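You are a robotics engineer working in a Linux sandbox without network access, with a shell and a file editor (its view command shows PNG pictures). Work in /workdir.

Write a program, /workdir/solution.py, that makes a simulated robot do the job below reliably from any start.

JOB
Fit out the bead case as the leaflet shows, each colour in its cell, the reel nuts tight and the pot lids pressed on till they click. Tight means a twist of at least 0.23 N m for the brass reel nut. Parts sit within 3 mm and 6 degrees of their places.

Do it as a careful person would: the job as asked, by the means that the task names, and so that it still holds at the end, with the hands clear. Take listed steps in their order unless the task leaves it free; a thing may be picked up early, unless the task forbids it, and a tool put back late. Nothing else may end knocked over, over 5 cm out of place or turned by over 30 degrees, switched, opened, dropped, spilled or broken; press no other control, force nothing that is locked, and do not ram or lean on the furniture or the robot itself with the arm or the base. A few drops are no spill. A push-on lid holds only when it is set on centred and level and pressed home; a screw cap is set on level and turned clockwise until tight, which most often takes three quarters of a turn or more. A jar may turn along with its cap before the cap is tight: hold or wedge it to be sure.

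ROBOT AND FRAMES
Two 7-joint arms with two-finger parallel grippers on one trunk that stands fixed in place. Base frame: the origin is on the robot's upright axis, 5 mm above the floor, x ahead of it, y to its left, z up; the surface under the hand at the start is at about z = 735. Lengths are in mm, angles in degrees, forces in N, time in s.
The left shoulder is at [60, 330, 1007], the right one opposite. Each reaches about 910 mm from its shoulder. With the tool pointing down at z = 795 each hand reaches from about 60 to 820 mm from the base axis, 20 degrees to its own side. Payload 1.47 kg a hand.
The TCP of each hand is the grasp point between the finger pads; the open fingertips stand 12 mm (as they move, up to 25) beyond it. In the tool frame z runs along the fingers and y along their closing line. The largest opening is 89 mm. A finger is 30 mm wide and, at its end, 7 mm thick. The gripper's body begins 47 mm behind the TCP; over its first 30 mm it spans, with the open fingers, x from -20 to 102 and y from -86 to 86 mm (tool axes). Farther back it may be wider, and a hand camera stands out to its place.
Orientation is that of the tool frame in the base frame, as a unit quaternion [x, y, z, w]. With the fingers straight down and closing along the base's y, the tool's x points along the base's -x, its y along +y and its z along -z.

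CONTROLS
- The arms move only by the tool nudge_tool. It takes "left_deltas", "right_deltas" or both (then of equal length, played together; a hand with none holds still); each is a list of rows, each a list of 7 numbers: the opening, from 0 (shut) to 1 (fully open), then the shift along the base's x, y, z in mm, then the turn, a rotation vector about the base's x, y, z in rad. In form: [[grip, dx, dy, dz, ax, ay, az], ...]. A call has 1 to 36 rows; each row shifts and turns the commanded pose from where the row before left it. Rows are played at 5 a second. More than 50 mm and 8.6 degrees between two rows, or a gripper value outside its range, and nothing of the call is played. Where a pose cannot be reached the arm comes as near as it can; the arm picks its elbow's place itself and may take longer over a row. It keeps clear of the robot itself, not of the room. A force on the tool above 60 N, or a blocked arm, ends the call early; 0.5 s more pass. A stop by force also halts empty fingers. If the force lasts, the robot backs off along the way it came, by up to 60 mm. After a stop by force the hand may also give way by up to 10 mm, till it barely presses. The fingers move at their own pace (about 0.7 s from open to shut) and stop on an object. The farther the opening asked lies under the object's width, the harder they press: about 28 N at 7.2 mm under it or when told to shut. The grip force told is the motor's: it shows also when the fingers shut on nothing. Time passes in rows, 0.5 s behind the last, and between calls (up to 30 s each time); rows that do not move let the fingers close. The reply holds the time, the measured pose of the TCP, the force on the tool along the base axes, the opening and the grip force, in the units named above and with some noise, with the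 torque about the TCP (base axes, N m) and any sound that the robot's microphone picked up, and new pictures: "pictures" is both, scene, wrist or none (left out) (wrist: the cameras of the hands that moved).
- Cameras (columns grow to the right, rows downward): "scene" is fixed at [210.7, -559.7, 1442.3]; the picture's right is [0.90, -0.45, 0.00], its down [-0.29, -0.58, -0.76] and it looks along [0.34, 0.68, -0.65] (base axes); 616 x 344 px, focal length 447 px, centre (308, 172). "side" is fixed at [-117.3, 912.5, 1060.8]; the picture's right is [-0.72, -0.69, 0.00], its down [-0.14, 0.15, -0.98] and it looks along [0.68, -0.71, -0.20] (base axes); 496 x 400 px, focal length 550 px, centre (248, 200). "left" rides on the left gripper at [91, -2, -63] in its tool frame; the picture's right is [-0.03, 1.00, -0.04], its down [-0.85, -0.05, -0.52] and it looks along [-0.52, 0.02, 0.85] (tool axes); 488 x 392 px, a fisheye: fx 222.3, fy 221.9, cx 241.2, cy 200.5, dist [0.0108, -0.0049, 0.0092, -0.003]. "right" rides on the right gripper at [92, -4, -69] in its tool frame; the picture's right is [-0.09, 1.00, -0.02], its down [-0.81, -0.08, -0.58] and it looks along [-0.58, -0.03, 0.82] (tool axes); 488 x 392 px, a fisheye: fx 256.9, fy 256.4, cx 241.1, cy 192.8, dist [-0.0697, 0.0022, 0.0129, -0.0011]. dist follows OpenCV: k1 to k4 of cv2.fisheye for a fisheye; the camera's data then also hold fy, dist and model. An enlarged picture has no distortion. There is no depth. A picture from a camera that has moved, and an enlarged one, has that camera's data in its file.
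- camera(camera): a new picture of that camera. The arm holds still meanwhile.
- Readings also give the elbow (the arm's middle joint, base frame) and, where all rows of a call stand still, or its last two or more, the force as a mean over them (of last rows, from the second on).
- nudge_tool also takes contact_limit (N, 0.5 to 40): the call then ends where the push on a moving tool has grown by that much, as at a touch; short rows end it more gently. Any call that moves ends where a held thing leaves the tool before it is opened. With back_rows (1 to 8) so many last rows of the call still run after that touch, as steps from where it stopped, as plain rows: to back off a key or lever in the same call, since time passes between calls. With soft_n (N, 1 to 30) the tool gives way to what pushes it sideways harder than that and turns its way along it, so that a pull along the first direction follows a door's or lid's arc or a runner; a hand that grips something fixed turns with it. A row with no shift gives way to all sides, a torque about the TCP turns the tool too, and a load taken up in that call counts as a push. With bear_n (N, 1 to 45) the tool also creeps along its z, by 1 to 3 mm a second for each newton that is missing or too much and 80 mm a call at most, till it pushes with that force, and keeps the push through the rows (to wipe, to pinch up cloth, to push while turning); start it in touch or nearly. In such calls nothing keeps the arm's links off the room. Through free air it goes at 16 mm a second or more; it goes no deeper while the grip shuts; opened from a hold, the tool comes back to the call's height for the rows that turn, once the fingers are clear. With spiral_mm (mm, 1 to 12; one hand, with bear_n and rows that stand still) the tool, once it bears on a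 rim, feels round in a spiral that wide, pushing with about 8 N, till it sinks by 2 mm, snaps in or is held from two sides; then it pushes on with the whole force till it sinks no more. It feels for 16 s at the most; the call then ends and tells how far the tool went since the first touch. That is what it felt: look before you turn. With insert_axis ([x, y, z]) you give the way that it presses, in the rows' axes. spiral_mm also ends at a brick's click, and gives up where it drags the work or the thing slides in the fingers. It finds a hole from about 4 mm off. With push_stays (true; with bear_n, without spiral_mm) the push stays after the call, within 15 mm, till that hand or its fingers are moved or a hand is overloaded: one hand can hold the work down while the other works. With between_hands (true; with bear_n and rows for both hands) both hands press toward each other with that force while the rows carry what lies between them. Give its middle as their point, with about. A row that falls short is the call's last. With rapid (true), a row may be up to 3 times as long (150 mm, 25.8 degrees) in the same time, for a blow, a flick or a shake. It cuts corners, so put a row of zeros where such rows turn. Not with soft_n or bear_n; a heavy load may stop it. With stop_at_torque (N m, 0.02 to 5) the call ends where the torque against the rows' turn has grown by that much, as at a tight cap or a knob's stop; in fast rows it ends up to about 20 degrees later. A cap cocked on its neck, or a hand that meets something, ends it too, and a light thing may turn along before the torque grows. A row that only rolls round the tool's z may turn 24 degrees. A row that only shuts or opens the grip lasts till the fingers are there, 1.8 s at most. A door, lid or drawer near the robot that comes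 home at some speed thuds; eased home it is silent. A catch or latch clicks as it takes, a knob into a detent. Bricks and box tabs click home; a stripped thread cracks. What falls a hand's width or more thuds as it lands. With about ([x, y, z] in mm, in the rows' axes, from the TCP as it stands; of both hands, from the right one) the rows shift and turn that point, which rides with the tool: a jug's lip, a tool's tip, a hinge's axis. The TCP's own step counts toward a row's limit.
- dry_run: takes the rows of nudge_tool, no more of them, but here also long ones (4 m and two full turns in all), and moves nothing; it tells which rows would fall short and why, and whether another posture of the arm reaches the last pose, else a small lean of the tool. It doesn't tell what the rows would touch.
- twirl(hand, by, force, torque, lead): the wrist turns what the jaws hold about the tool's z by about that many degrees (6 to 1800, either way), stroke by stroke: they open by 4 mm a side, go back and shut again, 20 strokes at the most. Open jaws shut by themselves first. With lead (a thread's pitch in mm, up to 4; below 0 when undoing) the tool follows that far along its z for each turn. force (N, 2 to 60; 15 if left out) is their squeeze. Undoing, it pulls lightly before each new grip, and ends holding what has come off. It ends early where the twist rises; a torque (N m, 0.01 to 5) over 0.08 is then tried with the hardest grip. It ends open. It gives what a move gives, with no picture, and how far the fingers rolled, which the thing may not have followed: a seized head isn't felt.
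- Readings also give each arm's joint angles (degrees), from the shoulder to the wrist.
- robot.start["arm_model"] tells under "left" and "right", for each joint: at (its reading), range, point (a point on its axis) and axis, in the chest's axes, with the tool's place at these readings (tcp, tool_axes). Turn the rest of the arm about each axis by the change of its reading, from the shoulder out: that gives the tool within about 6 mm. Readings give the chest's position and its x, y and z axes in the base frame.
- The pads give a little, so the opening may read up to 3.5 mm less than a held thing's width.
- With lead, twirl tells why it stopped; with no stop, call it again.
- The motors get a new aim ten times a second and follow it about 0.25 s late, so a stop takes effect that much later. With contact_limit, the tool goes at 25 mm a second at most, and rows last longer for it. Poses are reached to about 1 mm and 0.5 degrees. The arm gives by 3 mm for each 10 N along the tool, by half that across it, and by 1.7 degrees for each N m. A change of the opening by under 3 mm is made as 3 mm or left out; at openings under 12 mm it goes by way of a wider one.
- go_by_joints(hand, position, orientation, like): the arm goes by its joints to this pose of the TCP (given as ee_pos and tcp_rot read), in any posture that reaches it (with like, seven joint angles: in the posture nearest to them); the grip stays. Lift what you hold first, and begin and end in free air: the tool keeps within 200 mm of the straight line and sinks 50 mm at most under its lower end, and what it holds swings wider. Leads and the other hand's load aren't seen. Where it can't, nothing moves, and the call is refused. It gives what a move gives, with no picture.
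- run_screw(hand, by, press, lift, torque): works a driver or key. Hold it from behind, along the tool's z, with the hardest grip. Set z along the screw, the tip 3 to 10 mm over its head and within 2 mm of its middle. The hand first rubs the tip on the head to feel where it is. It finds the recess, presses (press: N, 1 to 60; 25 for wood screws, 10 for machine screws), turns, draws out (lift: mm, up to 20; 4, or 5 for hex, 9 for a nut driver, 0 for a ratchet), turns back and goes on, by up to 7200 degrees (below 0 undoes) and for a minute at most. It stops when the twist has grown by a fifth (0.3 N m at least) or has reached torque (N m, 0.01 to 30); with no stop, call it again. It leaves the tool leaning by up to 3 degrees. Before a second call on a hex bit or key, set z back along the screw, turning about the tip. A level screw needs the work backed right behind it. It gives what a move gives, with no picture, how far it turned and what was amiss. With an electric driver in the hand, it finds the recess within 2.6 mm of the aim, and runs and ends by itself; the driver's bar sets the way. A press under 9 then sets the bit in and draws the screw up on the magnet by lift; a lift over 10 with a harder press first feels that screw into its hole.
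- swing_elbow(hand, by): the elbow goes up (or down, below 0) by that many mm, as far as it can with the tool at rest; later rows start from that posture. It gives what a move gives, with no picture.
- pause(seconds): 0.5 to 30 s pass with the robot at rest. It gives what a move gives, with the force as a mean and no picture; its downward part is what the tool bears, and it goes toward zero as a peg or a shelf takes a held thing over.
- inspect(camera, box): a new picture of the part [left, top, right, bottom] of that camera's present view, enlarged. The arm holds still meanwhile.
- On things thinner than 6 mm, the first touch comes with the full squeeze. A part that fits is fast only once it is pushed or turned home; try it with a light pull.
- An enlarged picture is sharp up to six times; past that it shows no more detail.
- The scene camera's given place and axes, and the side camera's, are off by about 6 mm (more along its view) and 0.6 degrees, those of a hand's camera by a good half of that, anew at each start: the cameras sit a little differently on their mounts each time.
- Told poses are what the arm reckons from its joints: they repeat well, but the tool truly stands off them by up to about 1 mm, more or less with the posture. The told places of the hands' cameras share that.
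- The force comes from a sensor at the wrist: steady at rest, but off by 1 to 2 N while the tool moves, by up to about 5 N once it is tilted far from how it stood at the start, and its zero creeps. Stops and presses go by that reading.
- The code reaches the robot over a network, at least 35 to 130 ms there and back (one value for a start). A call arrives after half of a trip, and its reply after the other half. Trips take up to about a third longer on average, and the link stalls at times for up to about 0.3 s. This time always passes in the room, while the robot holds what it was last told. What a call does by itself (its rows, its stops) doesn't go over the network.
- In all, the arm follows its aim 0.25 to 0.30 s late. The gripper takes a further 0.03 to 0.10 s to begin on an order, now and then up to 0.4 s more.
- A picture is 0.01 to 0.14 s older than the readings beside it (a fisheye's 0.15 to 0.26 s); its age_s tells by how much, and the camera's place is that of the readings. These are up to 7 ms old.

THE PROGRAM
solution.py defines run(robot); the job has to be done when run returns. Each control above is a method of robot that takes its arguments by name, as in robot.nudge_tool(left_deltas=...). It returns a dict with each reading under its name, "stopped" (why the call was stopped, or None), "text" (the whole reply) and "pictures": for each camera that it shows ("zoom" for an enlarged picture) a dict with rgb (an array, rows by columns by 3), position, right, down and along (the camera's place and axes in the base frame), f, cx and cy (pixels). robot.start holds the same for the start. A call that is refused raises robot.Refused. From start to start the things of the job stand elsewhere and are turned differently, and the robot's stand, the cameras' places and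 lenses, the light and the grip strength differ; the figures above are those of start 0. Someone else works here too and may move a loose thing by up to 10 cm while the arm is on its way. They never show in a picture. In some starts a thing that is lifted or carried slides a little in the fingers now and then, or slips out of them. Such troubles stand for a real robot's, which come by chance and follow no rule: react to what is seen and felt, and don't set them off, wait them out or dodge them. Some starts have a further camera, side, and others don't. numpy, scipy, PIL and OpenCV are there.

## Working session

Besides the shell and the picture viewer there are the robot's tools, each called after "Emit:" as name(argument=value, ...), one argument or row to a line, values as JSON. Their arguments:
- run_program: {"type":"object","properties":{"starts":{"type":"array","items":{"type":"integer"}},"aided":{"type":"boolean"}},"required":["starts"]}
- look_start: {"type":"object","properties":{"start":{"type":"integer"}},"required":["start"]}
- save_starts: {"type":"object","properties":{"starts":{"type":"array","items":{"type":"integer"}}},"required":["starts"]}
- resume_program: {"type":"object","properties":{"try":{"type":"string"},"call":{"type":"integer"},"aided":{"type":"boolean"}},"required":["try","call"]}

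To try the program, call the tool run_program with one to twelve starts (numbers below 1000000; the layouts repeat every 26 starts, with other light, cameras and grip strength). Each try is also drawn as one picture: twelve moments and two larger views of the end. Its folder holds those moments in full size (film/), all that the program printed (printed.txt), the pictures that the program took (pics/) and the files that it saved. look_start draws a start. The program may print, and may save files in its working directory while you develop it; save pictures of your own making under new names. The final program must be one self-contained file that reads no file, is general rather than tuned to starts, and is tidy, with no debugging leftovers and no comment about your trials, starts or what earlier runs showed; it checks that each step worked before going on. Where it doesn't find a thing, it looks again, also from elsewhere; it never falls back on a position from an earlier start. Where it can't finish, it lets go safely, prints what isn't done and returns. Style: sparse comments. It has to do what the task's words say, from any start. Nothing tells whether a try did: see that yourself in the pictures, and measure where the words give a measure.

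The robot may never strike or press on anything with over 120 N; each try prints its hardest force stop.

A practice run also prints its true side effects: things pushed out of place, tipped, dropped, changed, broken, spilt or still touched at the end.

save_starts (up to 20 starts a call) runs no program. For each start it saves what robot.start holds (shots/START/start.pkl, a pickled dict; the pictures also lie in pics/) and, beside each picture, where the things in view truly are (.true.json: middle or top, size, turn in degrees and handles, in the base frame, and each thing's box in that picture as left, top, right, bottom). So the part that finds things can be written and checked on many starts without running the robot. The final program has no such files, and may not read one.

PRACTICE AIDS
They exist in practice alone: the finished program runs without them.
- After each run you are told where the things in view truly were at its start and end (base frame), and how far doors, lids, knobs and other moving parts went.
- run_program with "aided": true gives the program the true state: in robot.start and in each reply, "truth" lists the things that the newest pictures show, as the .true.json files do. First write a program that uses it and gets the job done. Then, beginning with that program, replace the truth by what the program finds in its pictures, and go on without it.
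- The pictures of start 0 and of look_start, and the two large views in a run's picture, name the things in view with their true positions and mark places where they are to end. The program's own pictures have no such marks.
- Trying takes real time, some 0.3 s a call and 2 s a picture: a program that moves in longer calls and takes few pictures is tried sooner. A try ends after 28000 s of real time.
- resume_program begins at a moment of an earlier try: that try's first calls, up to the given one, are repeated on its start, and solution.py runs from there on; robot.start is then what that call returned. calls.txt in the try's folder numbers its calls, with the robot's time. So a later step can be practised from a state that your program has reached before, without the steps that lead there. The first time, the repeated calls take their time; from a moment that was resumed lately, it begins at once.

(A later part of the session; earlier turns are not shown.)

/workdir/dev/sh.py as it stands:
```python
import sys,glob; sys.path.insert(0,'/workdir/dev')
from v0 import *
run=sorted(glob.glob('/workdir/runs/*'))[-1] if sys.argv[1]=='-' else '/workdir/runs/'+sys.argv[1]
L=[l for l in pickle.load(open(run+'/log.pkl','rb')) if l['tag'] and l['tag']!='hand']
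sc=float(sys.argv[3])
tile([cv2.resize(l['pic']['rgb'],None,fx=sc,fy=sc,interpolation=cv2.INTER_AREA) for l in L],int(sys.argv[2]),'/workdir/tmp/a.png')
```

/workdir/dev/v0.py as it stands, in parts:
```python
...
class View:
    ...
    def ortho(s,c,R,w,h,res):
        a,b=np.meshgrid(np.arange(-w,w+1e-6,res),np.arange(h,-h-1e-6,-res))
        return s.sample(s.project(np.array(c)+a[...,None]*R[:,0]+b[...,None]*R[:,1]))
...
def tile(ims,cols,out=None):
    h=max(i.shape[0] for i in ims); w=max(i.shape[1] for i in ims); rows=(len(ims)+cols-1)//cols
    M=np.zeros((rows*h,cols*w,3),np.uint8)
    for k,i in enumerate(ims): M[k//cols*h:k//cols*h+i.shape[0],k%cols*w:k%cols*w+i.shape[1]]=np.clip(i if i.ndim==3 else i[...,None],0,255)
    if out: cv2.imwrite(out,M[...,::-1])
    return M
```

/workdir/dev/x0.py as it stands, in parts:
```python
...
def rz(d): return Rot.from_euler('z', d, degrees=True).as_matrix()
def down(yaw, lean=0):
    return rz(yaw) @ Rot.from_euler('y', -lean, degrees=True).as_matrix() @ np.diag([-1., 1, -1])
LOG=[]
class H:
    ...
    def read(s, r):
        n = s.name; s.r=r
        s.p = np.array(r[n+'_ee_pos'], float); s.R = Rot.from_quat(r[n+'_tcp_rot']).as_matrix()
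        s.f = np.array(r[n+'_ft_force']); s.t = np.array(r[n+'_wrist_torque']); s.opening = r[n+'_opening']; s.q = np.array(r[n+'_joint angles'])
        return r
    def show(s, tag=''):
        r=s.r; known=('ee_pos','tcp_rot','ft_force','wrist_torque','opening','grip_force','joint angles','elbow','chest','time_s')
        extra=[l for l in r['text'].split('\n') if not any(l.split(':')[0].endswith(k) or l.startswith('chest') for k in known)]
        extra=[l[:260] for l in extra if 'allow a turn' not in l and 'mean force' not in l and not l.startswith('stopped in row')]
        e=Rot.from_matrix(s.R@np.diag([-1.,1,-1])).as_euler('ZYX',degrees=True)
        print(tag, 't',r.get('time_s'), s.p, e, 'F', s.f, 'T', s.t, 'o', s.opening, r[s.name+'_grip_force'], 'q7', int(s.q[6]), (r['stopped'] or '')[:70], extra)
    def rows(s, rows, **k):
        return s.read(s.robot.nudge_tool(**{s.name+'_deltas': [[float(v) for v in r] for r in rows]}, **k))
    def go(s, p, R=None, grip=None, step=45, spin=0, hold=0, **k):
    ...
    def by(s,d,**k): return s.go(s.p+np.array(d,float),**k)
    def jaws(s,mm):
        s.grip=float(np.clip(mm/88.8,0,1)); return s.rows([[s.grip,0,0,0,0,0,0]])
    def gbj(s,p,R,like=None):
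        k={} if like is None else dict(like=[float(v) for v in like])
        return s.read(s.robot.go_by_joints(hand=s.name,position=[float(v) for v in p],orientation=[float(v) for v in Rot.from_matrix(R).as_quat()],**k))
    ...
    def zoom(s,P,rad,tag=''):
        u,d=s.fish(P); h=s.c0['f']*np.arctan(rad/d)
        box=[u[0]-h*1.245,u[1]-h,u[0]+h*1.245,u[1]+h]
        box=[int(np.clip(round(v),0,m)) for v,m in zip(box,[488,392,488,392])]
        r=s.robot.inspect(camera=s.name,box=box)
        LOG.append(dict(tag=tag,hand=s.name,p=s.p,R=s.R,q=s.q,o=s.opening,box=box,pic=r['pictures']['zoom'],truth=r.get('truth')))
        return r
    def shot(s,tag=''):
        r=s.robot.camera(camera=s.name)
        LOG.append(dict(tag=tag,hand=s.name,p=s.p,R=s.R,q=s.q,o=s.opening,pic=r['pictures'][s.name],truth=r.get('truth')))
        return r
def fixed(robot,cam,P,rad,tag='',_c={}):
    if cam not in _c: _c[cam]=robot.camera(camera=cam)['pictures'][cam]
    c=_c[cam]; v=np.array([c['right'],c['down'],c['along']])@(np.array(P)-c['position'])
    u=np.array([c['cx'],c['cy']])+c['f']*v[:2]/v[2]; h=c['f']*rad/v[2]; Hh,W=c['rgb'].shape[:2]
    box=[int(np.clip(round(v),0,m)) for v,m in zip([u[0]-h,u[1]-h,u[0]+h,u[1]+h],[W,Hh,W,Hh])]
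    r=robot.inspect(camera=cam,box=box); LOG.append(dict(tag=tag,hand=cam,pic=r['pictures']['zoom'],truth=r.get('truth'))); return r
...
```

```bash
cd /workdir; head -30 runs/007_start26/printed.txt | cut -c1-230; python3 dev/sh.py - 4 0.7
python3 - <<'E'
import sys; sys.path.insert(0,'dev')
from v0 import *
L=[l for l in pickle.load(open('runs/007_start26/log.pkl','rb')) if l['tag']=='hand']
ims=[]
for i,l in enumerate(L):
    v=View(l['pic']); R=l['R']; ax=R[:,0] if i==0 else R[:,1]
    res=0.6 if i==0 else 0.4; w=150 if i==0 else 100; h=120 if i==0 else 80; zc=90 if i==0 else 50
    im=v.ortho(l['p']+[0,0,zc],np.c_[ax,[0,0,1]],w,h,res); im=(255*(im/255)**.6).astype(np.uint8).copy()
    for x in range(-140,141,20):
        for z in range(-20,220,20): cv2.circle(im,(int((x+w)/res),int((zc+h-z)/res)),3 if x==0==z else 1,(255,0,0),-1)
    ims.append(im)
tile(ims,2,'tmp/b.png')
E
```

```text
 t 2.4 [ 419.7  470.  1000. ] [50.93  0.26 -0.  ] F [ 0.  -0.2 -0.1] T [ 0.02 -0.01  0.01] o 88.7 0.1 q7 175  []
 t 5.0 [420.2 469.8 999.3] [84.32  0.01  0.16] F [ 0.  -0.4  0. ] T [ 0.03 -0.01  0.01] o 88.7 0.0 q7 175  ["left hand out of reach, approached as far as the arm can: row 5 (row 5: the arm would meet the robot's body; short by 0.0
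at t 11.5 [420.2 469.6 999.5] [84.32  0.08  0.08] F [-0.3  0.  -0.2] T [-0.01 -0.04  0.01] o 23.6 0.0 q7 175  ['left hand out of reach, approached as far as the arm can: row 1 (row 1: joint 7 at its end (1 is at the shoulder); sho
grip t 12.5 [420.2 469.6 999.5] [84.32  0.08  0.08] F [-0.2  0.   0. ] T [-0.01 -0.02  0.01] o 0.0 22.8 q7 175  []
up t 14.5 [ 419.4  469.8 1069.7] [84.32  0.08  0.08] F [-0.1  0.  -0.2] T [ 0.   -0.01  0.01] o 0.0 22.1 q7 175  []
above t 16.9 [ 423.9  452.5 1059.9] [84.89  0.08  0.08] F [ 0.2  0.1 -0.2] T [-0.01  0.04  0.  ] o 0.0 22.9 q7 175  ["left hand out of reach, approached as far as the arm can: row 1 (row 1: the arm would meet the robot's body; sho
down t 19.9 [ 423.8  452.6 1053.3] [84.89  0.08  0.08] F [ 0.2  0.  -0.1] T [0.   0.03 0.01] o 0.0 22.2 q7 175  []
 t 20.9 [ 423.8  452.6 1053.3] [84.89  0.08  0.08] F [ 0.2 -0.4  0. ] T [0.06 0.04 0.01] o 0.0 22.5 q7 175  []
down t 22.4 [ 423.8  452.6 1053.3] [84.89  0.08  0.08] F [ 0.1 -0.1  0.1] T [0.02 0.01 0.01] o 0.0 23.4 q7 175  []
 t 23.4 [ 423.8  452.6 1053.3] [84.89  0.08  0.08] F [ 0.1 -0.1 -0.1] T [0.02 0.01 0.01] o 0.0 22.5 q7 175  []
open t 24.4 [ 423.8  452.7 1053. ] [84.89  0.08  0.08] F [ 0.2 -0.4 -0.2] T [0.05 0.02 0.  ] o 13.9 0.1 q7 175  []
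grip t 34.0 [617.4 -91.7 781.6] [20.39 -0.27  0.19] F [ 0.1 -0.3  0. ] T [0.06 0.02 0.  ] o 4.0 25.8 q7 -172  []
up t 36.2 [616.8 -91.3 861.7] [20.39  0.02 -0.11] F [ 0.  -0.4  0. ] T [ 0.06 -0.01  0.  ] o 4.0 25.4 q7 -172  []
above t 41.3 [481.1 159.4 816.8] [ 3.67  0.24 -0.34] F [-0.1 -0.1  0.2] T [ 0.02 -0.01  0.  ] o 4.0 25.6 q7 -128  []
down t 42.8 [481.7 159.7 810.4] [ 3.55 -0.23 -0.12] F [-0.1 -0.2  0. ] T [ 0.04 -0.02  0.  ] o 4.0 26.1 q7 -128 stopped in row 4 (right hand): the force on the tool changed by as muc []
down t 44.3 [481.2 159.  805. ] [ 3.44  0.46 -0.1 ] F [ 0.  -0.3  0.3] T [ 0.03 -0.01 -0.01] o 4.0 25.9 q7 -128  []
 t 45.3 [481.2 159.  805. ] [ 3.44  0.46 -0.1 ] F [-0.3 -0.4  0.3] T [ 0.04 -0.03 -0.01] o 4.0 25.4 q7 -128  []
open t 46.3 [481.2 159.  805. ] [ 3.44  0.46 -0.1 ] F [-0.1 -0.1  0.3] T [ 0.02 -0.02  0.01] o 12.7 0.0 q7 -128  []
grip t 56.5 [ 631.6 -130.6  781.6] [20.73  0.    0.  ] F [-0.3 -0.2  0. ] T [ 0.05 -0.05  0.  ] o 4.0 25.8 q7 -173  []
up t 58.6 [ 632.4 -130.5  861.5] [20.85  0.02 -0.11] F [ 0.  -0.1 -0.1] T [ 0.01  0.   -0.01] o 4.0 25.4 q7 -174  []
above t 63.5 [484.7 103.2 817. ] [ 3.44 -0.    0.11] F [ 0.  -0.2  0. ] T [ 0.03  0.   -0.01] o 4.0 25.6 q7 -128  []
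down t 64.9 [484.7 103.1 811.4] [ 3.44 -0.12  0.11] F [-0.1 -0.6  0.2] T [ 0.04 -0.01 -0.02] o 4.0 25.6 q7 -128 stopped in row 4 (right hand): the force on the tool changed by as muc []
down t 66.5 [485.1 103.1 811.2] [ 3.32 -0.11 -0.  ] F [-3.  -3.9  8.3] T [-0.09  0.05 -0.01] o 4.0 25.6 q7 -128  []
 t 67.4 [485.2 103.1 811.1] [ 3.32 -0.11 -0.  ] F [-2.6 -3.7  7.8] T [-0.05  0.01 -0.01] o 4.0 25.6 q7 -128  []
open t 68.8 [485.2 102.9 810.9] [ 3.32 -0.12  0.11] F [-0.2 -0.3  0.2] T [ 0.04 -0.03  0.01] o 12.7 0.1 q7 -128  []
grip t 79.2 [ 645.5 -168.8  781.6] [19.92 -0.25  0.07] F [ 0.  -0.2  0.1] T [0.04 0.   0.  ] o 4.0 25.6 q7 -172  []
up t 81.4 [ 645.4 -169.2  861.2] [19.92 -0.25  0.07] F [ 0.1 -0.3 -0.1] T [0.05 0.01 0.  ] o 4.0 25.3 q7 -174  []
above t 86.3 [488.6  46.2 816.6] [3.44 0.34 0.24] F [ 0.  -0.2  0. ] T [0.03 0.   0.  ] o 4.0 25.4 q7 -130  []
down t 87.6 [488.5  46.1 811.3] [3.44 0.22 0.24] F [-0.3 -0.4  0.4] T [ 0.   -0.03 -0.03] o 4.0 25.8 q7 -130 stopped in row 4 (right hand): the force on the tool changed by as muc []
down t 89.1 [488.7  46.  806.2] [3.44 0.34 0.24] F [-0.1 -0.5  0.1] T [ 0.04 -0.01 -0.01] o 4.0 25.4 q7 -129  []
```

View /workdir/tmp/a.png

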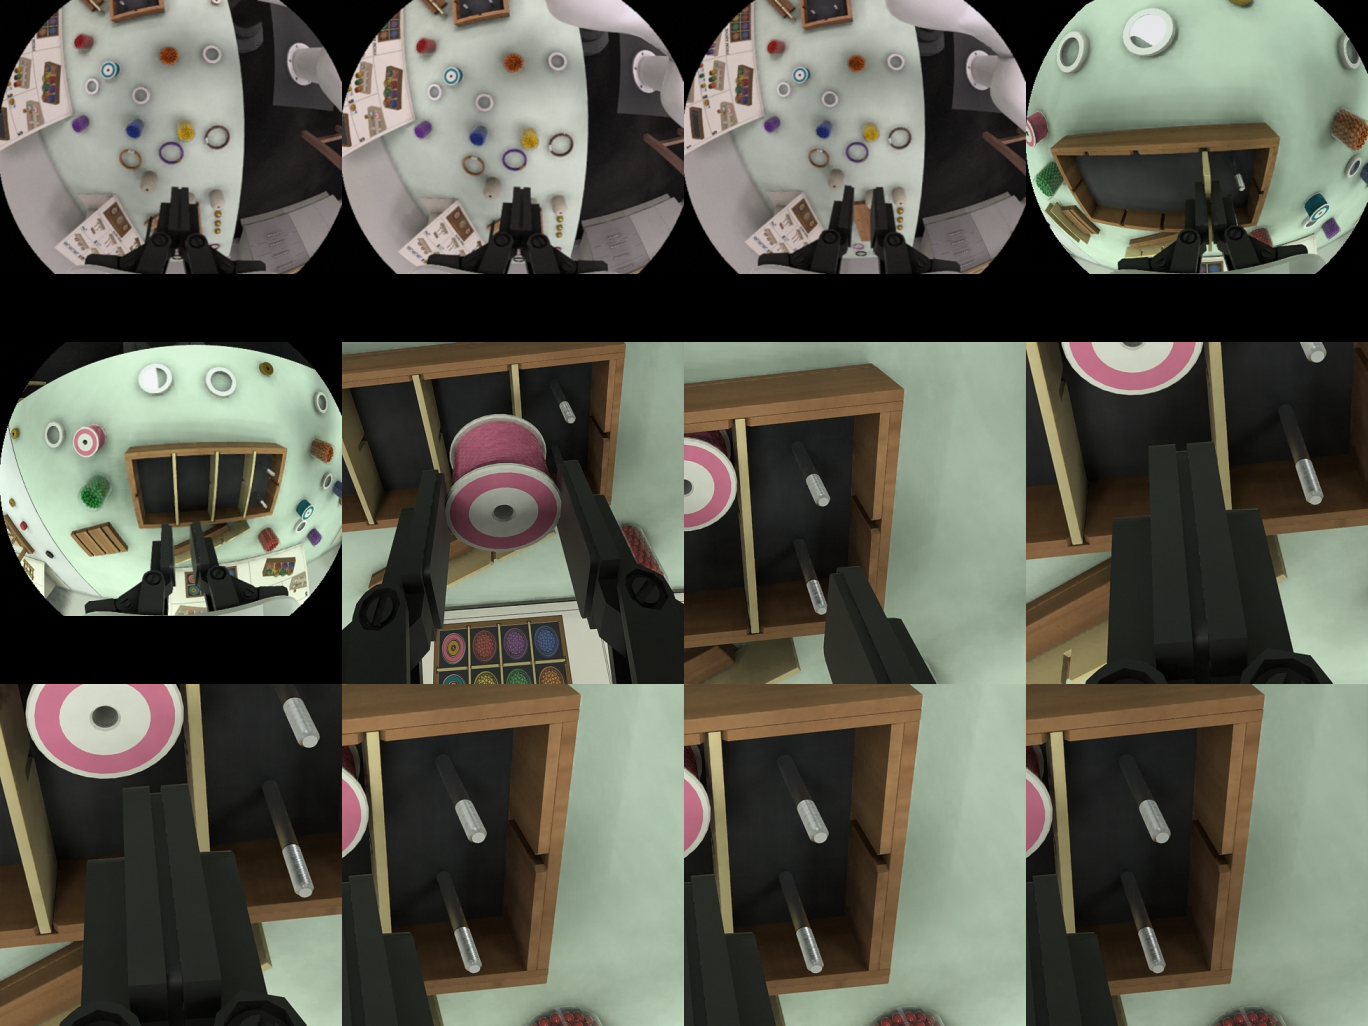

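View /workdir/tmp/b.png

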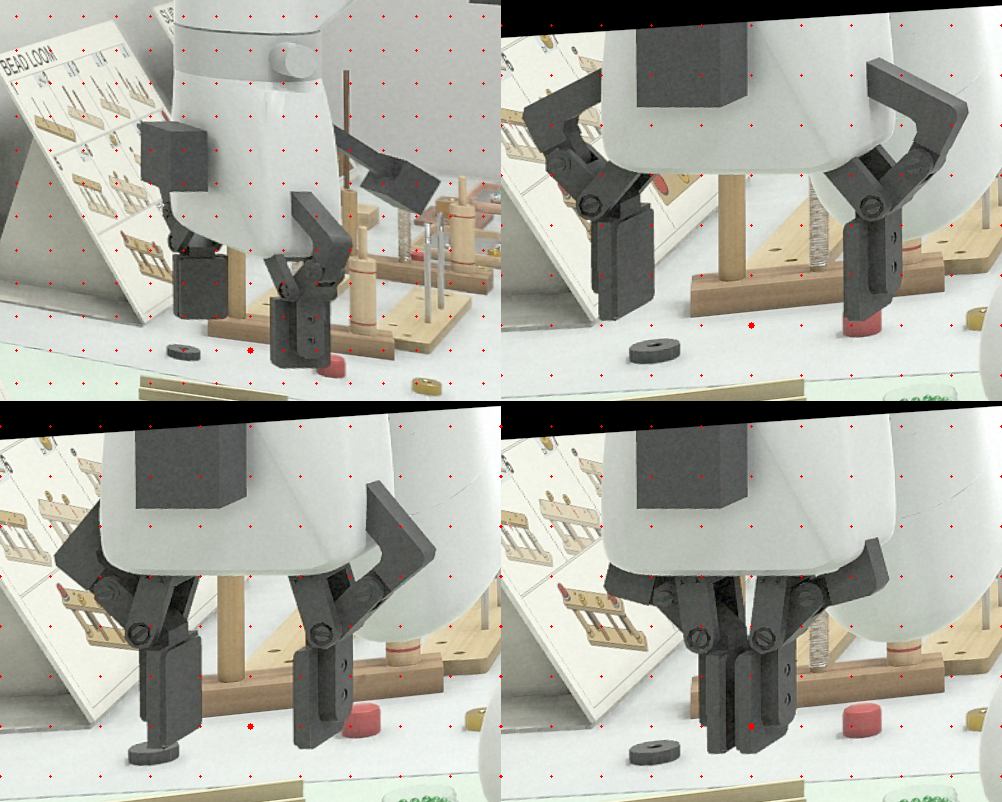

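```bash
cd /workdir; cat > dev/x1.py <<'E'
def exact(h,p,R=None,**k):
    h.go(p,R,hold=2,**k)
def rest(h,tag=''):
    h.rows([[h.grip,0,0,0,0,0,0]]*2); h.show(tag)
C=np.array([512.54,104.23,735.3]); Rc=rz(93.37); Z=np.array([0,0,1.])
def park(h):
    s=1 if h.name=='left' else -1
    h.gbj([330,s*560,1000],down(180+s*40),like=[-40,-20,0,140,0,60,0]); h.show('park'); print(h.q)
def case(h):
    print([(t['name'],t['centre'],t['yaw'],t['tilt']) for t in LOG[-1]['truth']][:4])
E
cat > dev/e5.py <<'E'
def main(robot):
    R=H(robot,'right'); L=H(robot,'left'); park(L); park(R)
    D=np.array([662.3,92.9,769.6]); L.jaws(24)
    L.go(D+100*Z,down(123.7),hold=2); exact(L,D+(25-13)*Z,down(123.7),step=20); L.show('at'); L.jaws(0); L.show('grip')
    L.by([0,0,70],step=15,hold=2); L.show('up'); L.zoom(L.p+L.R@[50,0,12],35,'long')
    T=C+36.4*Z
    L.go(T+80*Z,down(93.37),hold=2); exact(L,T+(12+33)*Z,down(93.37),step=15); L.show('above'); L.shot('long')
    L.by([0,0,-36],step=3,contact_limit=8); L.show('down'); 
    L.by([0,0,-5],step=1,contact_limit=15); L.show('down'); 
    L.jaws(14); L.show('open'); L.by([0,0,100],hold=2); L.shot('long'); park(L)
    for D,x in (([643.7,-82.4,769.6],56.7),([657.8,-121,769.6],0),([671.9,-159.6,769.6],-56.7)):
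        R.jaws(20); G=np.array(D)-28*rz(20.3)[:,0]
        R.go(G+100*Z,down(200.3),hold=2); exact(R,G+12*Z,down(200.3),step=20); R.jaws(0); R.by([0,0,80],step=15,hold=2)
        T=C+Rc@[x,28,36.4]
        R.go(T+90*Z,down(183.37),hold=2); exact(R,T+45*Z,down(183.37),step=15); R.show(f'above {T}')
        if x>0: R.zoom(R.p+R.R@[55,0,12],40,'short')
        R.by([0,0,-36],step=3,contact_limit=8); R.show('down'); 
        R.by([0,0,-5],step=1,contact_limit=15); R.show('down')
        R.jaws(13); R.by([0,0,100],hold=2)
    R.shot('short')
    P=np.array([437.8,-77.2,768.6]); R.jaws(58); R.go(P+100*Z,down(180),hold=2); exact(R,P+(23.8-9)*Z,down(180),step=20); R.jaws(0); R.show('grip reel'); R.by([0,0,90],step=20,hold=2); R.show('up')
    T=C+Rc@[85,-28.35,53.9]
    R.go(T+80*Z,down(180),hold=2); exact(R,T+(33.3+14.8+3)*Z,down(180),step=15); R.show(f'above {T}'); R.zoom(R.p-30*Z,45,'reel')
    R.by([0,0,-43],step=3,contact_limit=3); R.show('down'); R.jaws(54); R.show('open'); R.by([0,0,60],hold=2); R.zoom(T,45,'reel')
    P=np.array([317.4,187.8,747.2]); R.jaws(40); R.go(P+110*Z,down(180),hold=2); exact(R,P+(25.3-9)*Z,down(180),step=20); R.jaws(0); R.show('grip nut'); R.by([0,0,90],step=20,hold=2); R.show('up')
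    R.go(T+60*Z,down(180),hold=2); exact(R,T+(12+16.3+3)*Z,down(180),step=15); R.show('above'); R.zoom(R.p-25*Z,25,'nut')
    R.by([0,0,-20],step=1.5,contact_limit=3); R.show('down'); rest(R); R.zoom(R.p-25*Z,25,'nut')
    for i in range(3):
        R.read(robot.twirl(hand='right',by=720,lead=1.0,force=20,torque=0.3)); R.show('twirl'); R.zoom(T,35,'nut'); case(R)
E
cat dev/x0.py dev/x1.py dev/e5.py > solution.py
```

```text
(no output)
```

Emit:
run_program(
  starts=[26],
  aided=true,
)

```text
start 26: the program ran to its end; ended at 144 s after 83 calls; force stops 0; side effects: none; picture: runs/008_start26/film.png
truly, at the start (base frame, mm): oak bead case middle [513.0, 104.0, 762.0], turned 93.0 degrees; long divider middle [662.0, 92.0, 755.0], turned -56.0 degrees; short divider middle [644.0, -83.0, 755.0], turned -160.0 degrees; short divider middle [658.0, -121.0, 755.0], turned -160.0 degrees; short divider middle [672.0, -160.0, 755.0], turned -160.0 degrees; orange bead pot middle [438.0, 343.0, 762.0], turned -26.0 degrees; green bead pot middle [520.0, -80.0, 762.0], turned 6.0 degrees; yellow bead pot middle [409.0, 526.0, 762.0], turned 175.0 degrees; blue bead pot middle [537.0, 514.0, 762.0], turned -178.0 degrees; purple bead pot middle [706.0, 487.0, 762.0], turned -169.0 degrees; red bead pot middle [655.0, 261.0, 762.0], turned -27.0 degrees; pink cord reel middle [438.0, -78.0, 752.0], turned 13.0 degrees; teal cord reel middle [585.0, 356.0, 752.0], turned -131.0 degrees; white pot lid middle [652.0, 389.0, 741.0], turned 96.0 degrees; white pot lid middle [338.0, 338.0, 741.0], turned -37.0 degrees; white pot lid middle [516.0, 432.0, 741.0], turned 85.0 degrees
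truly, at the end (base frame, mm): oak bead case middle [513.0, 104.0, 762.0], turned 94.0 degrees; long divider middle [514.0, 104.0, 757.0], turned -86.0 degrees; short divider middle [510.0, 160.0, 757.0], turned -177.0 degrees; short divider middle [514.0, 104.0, 774.0], turned -176.0 degrees; short divider middle [517.0, 48.0, 775.0], turned -176.0 degrees; orange bead pot middle [438.0, 343.0, 762.0], turned -26.0 degrees; green bead pot middle [520.0, -80.0, 762.0], turned 6.0 degrees; yellow bead pot middle [409.0, 526.0, 762.0], turned 175.0 degrees; blue bead pot middle [537.0, 514.0, 762.0], turned -178.0 degrees; purple bead pot middle [706.0, 487.0, 762.0], turned -169.0 degrees; red bead pot middle [655.0, 261.0, 762.0], turned -27.0 degrees; pink cord reel middle [536.0, 191.0, 759.0], turned 19.0 degrees; teal cord reel middle [585.0, 356.0, 752.0], turned -131.0 degrees; white pot lid middle [652.0, 389.0, 741.0], turned 96.0 degrees; white pot lid middle [338.0, 338.0, 741.0], turned -37.0 degrees; white pot lid middle [516.0, 432.0, 741.0], turned 85.0 degrees
.23] F [ 0.  -0.3 -0.3] T [ 0.04  0.   -0.01] o 42.5 27.8 q7 35  []
above [535.84 190.75 789.2 ] t 102.4 [535.7 190.6 839.8] [-180.     -0.34   -0.11] F [-0.1 -0.3 -0.1] T [0.04 0.   0.  ] o 42.5 27.8 q7 53  []
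down t 104.9 [536.1 191.  819.6] [-180.     -0.34   -0.11] F [ 0.2 -0.1 -0.1] T [-0.01  0.01  0.01] o 42.5 27.6 q7 54 stopped in row 9 (right hand): the force on the tool changed by as muc []
open t 105.9 [536.2 191.  819.8] [-180.     -0.34   -0.11] F [ 0.  -0.2  0.3] T [ 0.02 -0.01  0.  ] o 53.6 0.0 q7 54  []
grip nut t 113.3 [317.3 188.3 763.7] [179.77   0.34   0.23] F [-0.1 -0.1  0.1] T [ 0.02 -0.01  0.01] o 22.3 27.8 q7 77  []
up t 115.3 [317.2 188.  853.6] [179.89   0.34   0.11] F [-0.3 -0.1 -0.4] T [ 0.02 -0.04  0.  ] o 22.3 27.6 q7 74  []
above t 118.6 [535.3 190.4 820.8] [-179.89    0.      0.  ] F [-0.2 -0.2 -0.1] T [ 0.02 -0.04  0.  ] o 22.3 27.7 q7 53  []
down t 120.3 [535.7 191.1 817.1] [-179.89    0.      0.  ] F [ 0.5 -1.  -0.4] T [0.1  0.   0.02] o 22.3 27.5 q7 53 stopped in row 5 (right hand): the force on the tool changed by as muc []
 t 121.3 [535.7 191.2 817.4] [-179.89    0.      0.  ] F [-0.1 -0.2 -0.4] T [ 0.03 -0.02  0.01] o 22.3 27.9 q7 53  []
twirl t 139.7 [533.5 190.9 817.2] [-110.11   -0.32    0.06] F [0.  0.  0.2] T [0. 0. 0.] o 0.0 22.8 q7 -13 the grip shut on nothing ['fingers rolled: 110.0', 'strokes: 2', 'stopped: the grip shut on nothing']
[('oak bead case', [513.0, 104.0, 762.0], 94.0, 0), ('long divider', [514.0, 104.0, 757.0], -86.0, 0), ('short divider', [510.0, 160.0, 757.0], -177.0, 0), ('short divider', [514.0, 104.0, 774.0], -176.0, 12)]
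twirl t 141.8 [533.5 190.9 817.2] [-110.11   -0.32    0.06] F [0.  0.1 0.2] T [-0.01  0.01  0.  ] o 0.0 22.7 q7 -13 the jaws are shut, and hold nothing ['fingers rolled: 0.0', 'strokes: 0', 'stopped: the jaws are shut, and hold nothing']
[('oak bead case', [513.0, 104.0, 762.0], 94.0, 0), ('long divider', [514.0, 104.0, 757.0], -86.0, 0), ('short divider', [510.0, 160.0, 757.0], -177.0, 0), ('short divider', [514.0, 104.0, 774.0], -176.0, 12)]
twirl t 143.9 [533.5 190.9 817.2] [-110.11   -0.32    0.06] F [0.  0.  0.1] T [0. 0. 0.] o 0.0 23.4 q7 -13 the jaws are shut, and hold nothing ['fingers rolled: 0.0', 'strokes: 0', 'stopped: the jaws are shut, and hold nothing']
[('oak bead case', [513.0, 104.0, 762.0], 94.0, 0), ('long divider', [514.0, 104.0, 757.0], -86.0, 0), ('short divider', [510.0, 160.0, 757.0], -177.0, 0), ('short divider', [514.0, 104.0, 774.0], -176.0, 12)]
```

```bash
cd /workdir; head -25 runs/008_start26/printed.txt | cut -c1-170; python3 dev/sh.py - 4 0.6; tail -12 runs/008_start26/calls.txt | cut -c1-150
```

```text
park t 4.0 [ 329.5  560.3 1000. ] [-140.01   -0.07   -0.15] F [ 0.   0.  -0.1] T [0.   0.   0.01] o 88.7 0.0 q7 0  []
[-41.7 -23.5   1.1 134.4   0.4  69.2  -0.9]
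park t 7.5 [ 329.3 -559.9  999.9] [139.76  -0.25  -0.03] F [ 0.   0.1 -0.4] T [-0.02  0.    0.01] o 88.7 0.1 q7 0  []
[-38.8 -23.5  -1.4 134.4  -0.7  69.3   0.3]
at t 14.4 [662.3  92.6 781.2] [123.69   0.21   0.15] F [ 0.  -0.1  0. ] T [0.01 0.   0.  ] o 23.9 0.1 q7 -23  []
grip t 15.6 [662.3  92.7 781.4] [123.69   0.31   0.09] F [ 0.  -0.2 -0.2] T [ 0.03 -0.02  0.01] o 4.0 25.9 q7 -23  []
up t 17.5 [662.5  93.1 852. ] [123.69   0.31   0.09] F [ 0.1 -0.2 -0.2] T [0.03 0.02 0.  ] o 4.0 25.4 q7 -24  []
above t 21.0 [512.4 104.1 816.8] [93.08  0.08 -0.08] F [ 0.2  0.  -0.3] T [0.   0.04 0.01] o 4.0 25.8 q7 -46  []
down t 24.0 [512.8 103.9 783.5] [93.08  0.25 -0.07] F [-2.4  1.9  5.6] T [-0.04  0.04  0.01] o 4.0 26.2 q7 -43  []
down t 25.6 [513.1 103.7 783.4] [93.08  0.09 -0.24] F [-6.6  4.2 15.5] T [0.02 0.14 0.03] o 4.0 25.9 q7 -43  []
open t 27.4 [513.1 103.6 783.4] [93.08  0.08 -0.08] F [-0.2  0.2  0. ] T [-0.03 -0.04  0.01] o 13.9 0.0 q7 -43  []
park t 30.8 [ 328.6  560.8 1000.5] [-139.87    0.14    0.29] F [-0.2  0.2 -0.1] T [-0.02 -0.03  0.01] o 13.9 0.0 q7 0  []
[-39.8 -23.7  -0.8 134.5   0.   69.1  -0.5]
above [481.26 159.19 771.7 ] t 45.0 [481.9 159.3 816.8] [-176.79    0.     -0.11] F [ 0.  -0.4  0.3] T [0.07 0.   0.  ] o 4.0 25.5 q7 57  []
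down t 46.7 [481.9 159.8 810.7] [-176.79    0.      0.  ] F [-0.7 -0.5  0.4] T [ 0.02 -0.04 -0.03] o 4.0 25.5 q7 57 stopped in row 5 (right hand): the force on the tool c
down t 48.2 [482.  159.9 810.7] [-176.91    0.      0.  ] F [-2.8 -3.7  8.2] T [-0.11  0.13 -0.02] o 4.0 25.3 q7 57  []
above [484.59 102.58 771.7 ] t 64.0 [485.3 102.6 817.2] [-176.45    0.12   -0.23] F [-0.2 -0.2 -0.1] T [ 0.03 -0.03  0.01] o 4.0 25.8 q7 53  []
down t 65.7 [485.  102.5 807.4] [-176.68    0.45    0.24] F [-0.1 -0.4  0. ] T [ 0.06 -0.03  0.01] o 4.0 25.6 q7 54 stopped in row 6 (right hand): the force on the tool c
down t 67.3 [485.  103.  804.8] [-176.68    0.46   -0.1 ] F [-2.2 -1.8  4. ] T [-0.02 -0.25 -0.01] o 4.0 25.7 q7 54  []
above [487.92  45.98 771.7 ] t 83.1 [488.1  45.7 816.9] [-176.91   -0.23   -0.01] F [-0.1 -0.2  0.3] T [ 0.04 -0.01  0.  ] o 4.0 25.5 q7 49  []
down t 85.5 [487.6  46.  796.9] [-176.68    0.57    0.02] F [-0.1 -0.3  0.6] T [ 0.   -0.04 -0.01] o 4.0 25.3 q7 50 stopped in row 9 (right hand): the force on the tool c
down t 87.0 [488.1  46.3 796.4] [-176.56    0.46    0.01] F [-4.5 -2.3  7.7] T [-0.01 -0.18  0.  ] o 4.0 26.1 q7 49  []
grip reel t 96.7 [437.6 -76.6 783.4] [179.89  -0.    -0.23] F [-0.1 -0.2  0.1] T [0.03 0.   0.  ] o 42.5 28.1 q7 42  []
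up t 98.7 [437.1 -76.9 873. ] [179.89  -0.    -0.23] F [ 0.  -0.3 -0.3] T [ 0.04  0.   -0.01] o 42.5 27.8 q7 35  []
above [535.84 190.75 789.2 ] t 102.4 [535.7 190.6 839.8] [-180.     -0.34   -0.11] F [-0.1 -0.3 -0.1] T [0.04 0.   0.  ] o 42.5 27.8 q7 53  []
72 117.2 s nudge_tool
73 118.6 s nudge_tool
74 118.7 s inspect
75 120.3 s nudge_tool
76 121.3 s nudge_tool
77 121.3 s inspect
78 139.7 s twirl
79 139.7 s inspect
80 141.8 s twirl
81 141.8 s inspect
82 143.9 s twirl
83 143.9 s inspect
```

View /workdir/tmp/a.png

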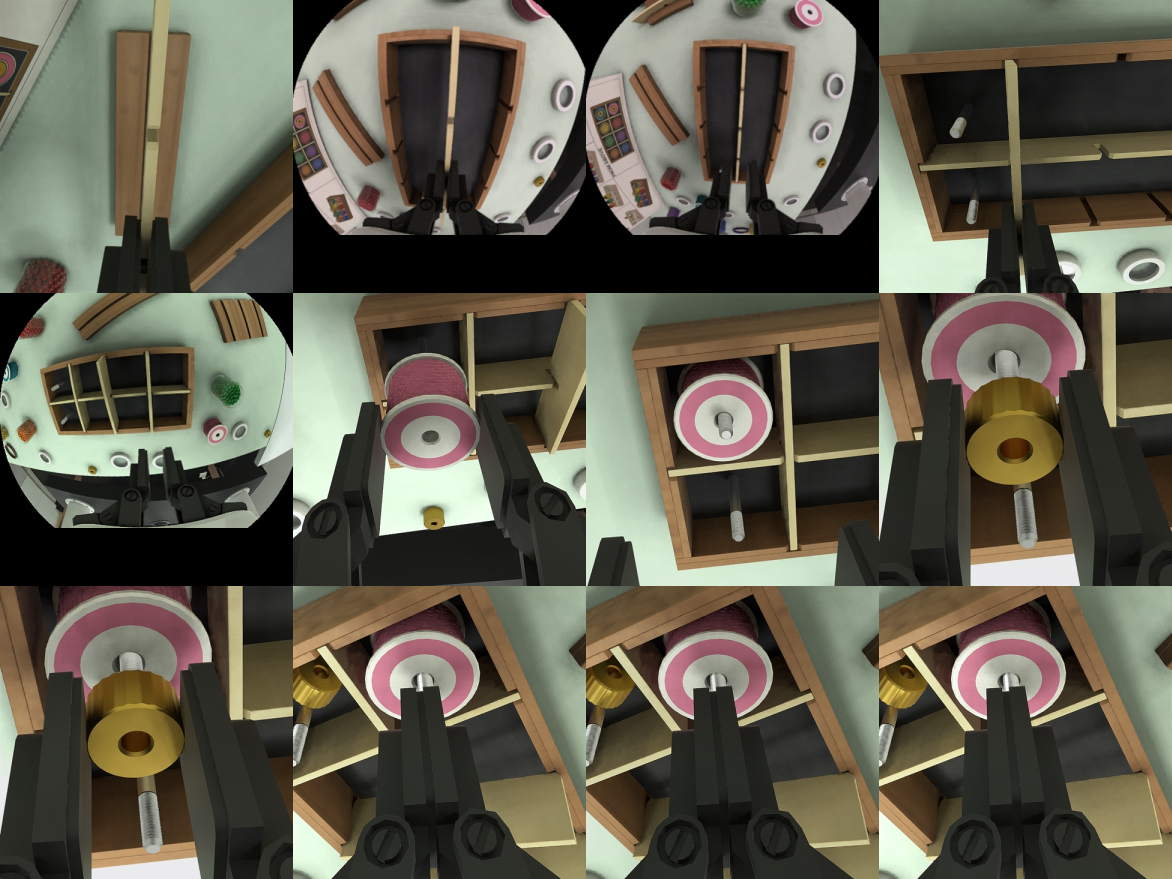

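```bash
cd /workdir; python3 - <<'E'
import sys; sys.path.insert(0,'dev')
from v0 import *
fix=np.load(f'tmp/fix_005_start26.npy')
L=[l for l in pickle.load(open('runs/008_start26/log.pkl','rb')) if l['tag']]
v=View(L[6]['pic'],fix); a=v.ortho([536,191,789.2],np.eye(3),8,8,0.04)
v=View(L[7]['pic'],fix); b=v.ortho([536,191,L[7]['p'][2]-16.5],np.eye(3),12,12,0.06); print(L[7]['p'])
for i in (a,b): i[200,::4]=[255,0,0]; i[::4,200]=[255,0,0]
tile([a,b],2,'tmp/a.png')
E
cat > dev/e6.py <<'E'
def trim(h,p,n=3,tol=.2):
    for i in range(n):
        if np.linalg.norm((h.p-p)[:2])<tol: break
        h.go(p,hold=1); print('trim',h.p-p)
def main(robot):
    R=H(robot,'right')
    R.jaws(60); R.by([0,0,80]); 
    P=np.array([519.9,-79.6,735.3])
    Lp=np.array([356.5,22.5,735.3]); R.go(Lp+110*Z,down(180),hold=2); exact(R,Lp+(23.7+3)*Z,down(180),step=20); R.zoom(R.p-20*Z,40,'lid'); R.jaws(0); R.show('grip lid'); R.by([0,0,90],step=20,hold=2)
    for off in (3.,2.,1.,0.):
        T=P+[off,0,26.7+53+3]
        R.go(T+15*Z,down(180),hold=2); R.go(T,hold=2); trim(R,T); R.zoom(R.p-30*Z,40,'lid')
        R.by([0,0,-14],step=1.5,contact_limit=3); R.show(f'down {off}')
    R.by([0,0,-8],step=1,contact_limit=10); R.show('down')
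    for i in range(6):
        R.by([0,0,-2],step=1,hold=2); R.show('press')
    R.zoom(R.p-20*Z,40,'lid')
    R.go(R.p+5*Z);R.jaws(56); R.by([0,0,40],hold=2); R.zoom(P+50*Z,40,'lid')
    R.jaws(26); R.go(P+(54+25+8)*Z,hold=2); R.by([0,0,-14],step=1.5,contact_limit=3); R.show('touch')
    for i in range(5):
        R.by([0,0,-3],step=1,hold=2); R.show('press')
    R.by([0,0,60],hold=2); R.zoom(P+50*Z,40,'lid'); fixed(robot,'scene',P+35*Z,45,'lid')
E
cat dev/x0.py dev/x1.py dev/e6.py > solution.py
```

```text
[535.3 190.4 820.8]
```

View /workdir/tmp/a.png

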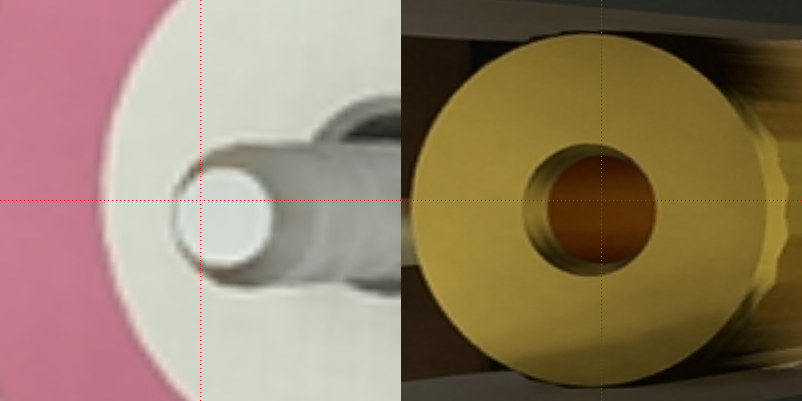

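Emit:
resume_program(
  try="008_start26",
  call=83,
  aided=true,
)

```text
start 26: the program ran to its end; ended at 210 s after 57 calls; force stops 0; side effects: none; picture: runs/009_start26/film.png
truly, at the start (base frame, mm): oak bead case middle [513.0, 104.0, 762.0], turned 93.0 degrees; long divider middle [662.0, 92.0, 755.0], turned -56.0 degrees; short divider middle [644.0, -83.0, 755.0], turned -160.0 degrees; short divider middle [658.0, -121.0, 755.0], turned -160.0 degrees; short divider middle [672.0, -160.0, 755.0], turned -160.0 degrees; orange bead pot middle [438.0, 343.0, 762.0], turned -26.0 degrees; green bead pot middle [520.0, -80.0, 762.0], turned 6.0 degrees; yellow bead pot middle [409.0, 526.0, 762.0], turned 175.0 degrees; blue bead pot middle [537.0, 514.0, 762.0], turned -178.0 degrees; purple bead pot middle [706.0, 487.0, 762.0], turned -169.0 degrees; red bead pot middle [655.0, 261.0, 762.0], turned -27.0 degrees; pink cord reel middle [438.0, -78.0, 752.0], turned 13.0 degrees; teal cord reel middle [585.0, 356.0, 752.0], turned -131.0 degrees; white pot lid middle [652.0, 389.0, 741.0], turned 96.0 degrees; white pot lid middle [338.0, 338.0, 741.0], turned -37.0 degrees; white pot lid middle [516.0, 432.0, 741.0], turned 85.0 degrees
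truly, at the end (base frame, mm): oak bead case middle [513.0, 104.0, 762.0], turned 94.0 degrees; long divider middle [514.0, 104.0, 757.0], turned -86.0 degrees; short divider middle [510.0, 160.0, 757.0], turned -177.0 degrees; short divider middle [514.0, 104.0, 774.0], turned -176.0 degrees; short divider middle [517.0, 48.0, 775.0], turned -176.0 degrees; orange bead pot middle [438.0, 343.0, 762.0], turned -26.0 degrees; green bead pot middle [524.0, -78.0, 762.0], turned 6.0 degrees; yellow bead pot middle [409.0, 526.0, 762.0], turned 175.0 degrees; blue bead pot middle [537.0, 514.0, 762.0], turned -178.0 degrees; purple bead pot middle [706.0, 487.0, 762.0], turned -169.0 degrees; red bead pot middle [655.0, 261.0, 762.0], turned -27.0 degrees; pink cord reel middle [536.0, 191.0, 759.0], turned 19.0 degrees; teal cord reel middle [585.0, 356.0, 752.0], turned -131.0 degrees; white pot lid middle [652.0, 389.0, 741.0], turned 96.0 degrees; white pot lid middle [338.0, 338.0, 741.0], turned -37.0 degrees; white pot lid middle [516.0, 432.0, 741.0], turned 85.0 degrees
ed in row 5 (right hand): the force on the tool changed by as muc []
down 2.0 t 166.3 [522.2 -79.6 813.9] [179.89  -0.34   0.11] F [ 0.4 -0.3  0.4] T [0.05 0.07 0.  ] o 45.6 27.7 q7 33 stopped in row 6 (right hand): the force on the tool changed by as muc []
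trim [-1.1  0.4 -0.5]
trim [0.3 0.1 0.3]
trim [0.3 0.2 0.3]
down 1.0 t 173.7 [521.3 -79.7 811.1] [179.89   0.34   0.11] F [-0.3  0.   0.8] T [-0.01 -0.05  0.01] o 45.6 27.9 q7 33 stopped in row 7 (right hand): the force on the tool changed by as muc []
trim [-0.6 -0.6 -0.1]
trim [ 0.2  0.5 -0.1]
trim [ 0.2  0.5 -0.1]
down 0.0 t 181.3 [520.3 -79.8 809.8] [-179.66   -0.11   -0.  ] F [-0.1 -0.1  0.3] T [ 0.01 -0.01  0.01] o 45.6 27.6 q7 32 stopped in row 8 (right hand): the force on the tool changed by as muc []
down t 183.7 [520.8 -79.6 808.9] [-179.66    0.23    0.  ] F [0.  0.  0.7] T [ 0.   -0.01 -0.01] o 45.6 27.8 q7 33 stopped in row 8 (right hand): the force on the tool changed by as muc []
press t 185.1 [520.9 -79.7 808.8] [-179.66   -0.11   -0.11] F [0.3 0.5 4. ] T [-0.04 -0.03  0.  ] o 45.6 28.0 q7 32  []
press t 186.4 [521.1 -79.6 808.8] [-179.66    0.     -0.11] F [-1.  -0.1  7.3] T [-0.08  0.01  0.  ] o 45.6 28.0 q7 32  []
press t 187.8 [521.2 -79.3 808.8] [-179.66    0.     -0.11] F [-2.9 -1.1 11.1] T [-0.09  0.03  0.  ] o 45.6 28.0 q7 32  []
press t 189.2 [521.6 -79.1 808.5] [-179.66    0.12   -0.23] F [-3.9 -1.6 14.6] T [-0.11  0.06 -0.01] o 45.6 28.0 q7 32  []
press t 190.6 [522.2 -79.  807.4] [-179.66    0.34   -0.23] F [-3.  -2.  15.3] T [-0.1   0.04  0.  ] o 45.6 27.8 q7 33  []
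press t 191.9 [522.5 -78.8 805.9] [-179.66    0.34   -0.23] F [-2.7 -1.9 15.1] T [-0.1   0.02  0.  ] o 45.6 27.6 q7 33  []
touch t 199.4 [520.6 -79.9 817.5] [-179.66   -0.23    0.11] F [-0.1  0.2  0.8] T [-0.03 -0.01  0.  ] o 25.7 0.1 q7 32 stopped in row 6 (right hand): the force on the tool changed by as muc []
press t 201.0 [521.1 -79.7 817.3] [-179.54    0.      0.  ] F [-0.5  0.1  5.2] T [ 0.   -0.02  0.  ] o 25.7 0.0 q7 32  []
press t 202.6 [521.2 -79.3 817.1] [-179.54   -0.      0.11] F [-3.  -1.1 10.8] T [-0.06  0.06  0.  ] o 26.0 0.9 q7 32  []
press t 204.2 [521.9 -79.  817.2] [-179.66    0.23    0.  ] F [-4.  -1.6 15.3] T [-0.08  0.08  0.  ] o 26.4 2.3 q7 32  []
press t 205.7 [522.3 -78.5 817. ] [-179.66    0.34    0.12] F [-4.4 -2.5 18.6] T [-0.12  0.17  0.  ] o 26.7 3.3 q7 33  []
press t 208.0 [524.9 -77.1 816.9] [-179.54    0.46   -0.23] F [-3.8 -1.5 22.9] T [-0.07  0.2   0.02] o 22.0 2.4 q7 32  []
```

```bash
cd /workdir; head -22 runs/009*/printed.txt | cut -c1-170; python3 dev/sh.py - 4 0.6; cp tmp/a.png tmp/b.png
```

```text
grip lid t 152.4 [356.4  22.6 762.7] [180.     0.     0.11] F [ 0.  -0.1  0.4] T [ 0.01  0.   -0.01] o 45.6 27.6 q7 58  []
trim [ 0.8 -0.1  0.2]
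trim [ 0.1 -0.5  0.1]
trim [-0.8  0.2  0.1]
down 3.0 t 162.1 [522.8 -79.  815.2] [179.89   0.11  -0.34] F [-0.2  0.   0.4] T [ 0.   -0.03  0.  ] o 45.6 27.5 q7 33 stopped in row 5 (right hand): the force on the too
down 2.0 t 166.3 [522.2 -79.6 813.9] [179.89  -0.34   0.11] F [ 0.4 -0.3  0.4] T [0.05 0.07 0.  ] o 45.6 27.7 q7 33 stopped in row 6 (right hand): the force on the tool c
trim [-1.1  0.4 -0.5]
trim [0.3 0.1 0.3]
trim [0.3 0.2 0.3]
down 1.0 t 173.7 [521.3 -79.7 811.1] [179.89   0.34   0.11] F [-0.3  0.   0.8] T [-0.01 -0.05  0.01] o 45.6 27.9 q7 33 stopped in row 7 (right hand): the force on the too
trim [-0.6 -0.6 -0.1]
trim [ 0.2  0.5 -0.1]
trim [ 0.2  0.5 -0.1]
down 0.0 t 181.3 [520.3 -79.8 809.8] [-179.66   -0.11   -0.  ] F [-0.1 -0.1  0.3] T [ 0.01 -0.01  0.01] o 45.6 27.6 q7 32 stopped in row 8 (right hand): the force on the 
down t 183.7 [520.8 -79.6 808.9] [-179.66    0.23    0.  ] F [0.  0.  0.7] T [ 0.   -0.01 -0.01] o 45.6 27.8 q7 33 stopped in row 8 (right hand): the force on the tool ch
press t 185.1 [520.9 -79.7 808.8] [-179.66   -0.11   -0.11] F [0.3 0.5 4. ] T [-0.04 -0.03  0.  ] o 45.6 28.0 q7 32  []
press t 186.4 [521.1 -79.6 808.8] [-179.66    0.     -0.11] F [-1.  -0.1  7.3] T [-0.08  0.01  0.  ] o 45.6 28.0 q7 32  []
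press t 187.8 [521.2 -79.3 808.8] [-179.66    0.     -0.11] F [-2.9 -1.1 11.1] T [-0.09  0.03  0.  ] o 45.6 28.0 q7 32  []
press t 189.2 [521.6 -79.1 808.5] [-179.66    0.12   -0.23] F [-3.9 -1.6 14.6] T [-0.11  0.06 -0.01] o 45.6 28.0 q7 32  []
press t 190.6 [522.2 -79.  807.4] [-179.66    0.34   -0.23] F [-3.  -2.  15.3] T [-0.1   0.04  0.  ] o 45.6 27.8 q7 33  []
press t 191.9 [522.5 -78.8 805.9] [-179.66    0.34   -0.23] F [-2.7 -1.9 15.1] T [-0.1   0.02  0.  ] o 45.6 27.6 q7 33  []
touch t 199.4 [520.6 -79.9 817.5] [-179.66   -0.23    0.11] F [-0.1  0.2  0.8] T [-0.03 -0.01  0.  ] o 25.7 0.1 q7 32 stopped in row 6 (right hand): the force on the tool
```

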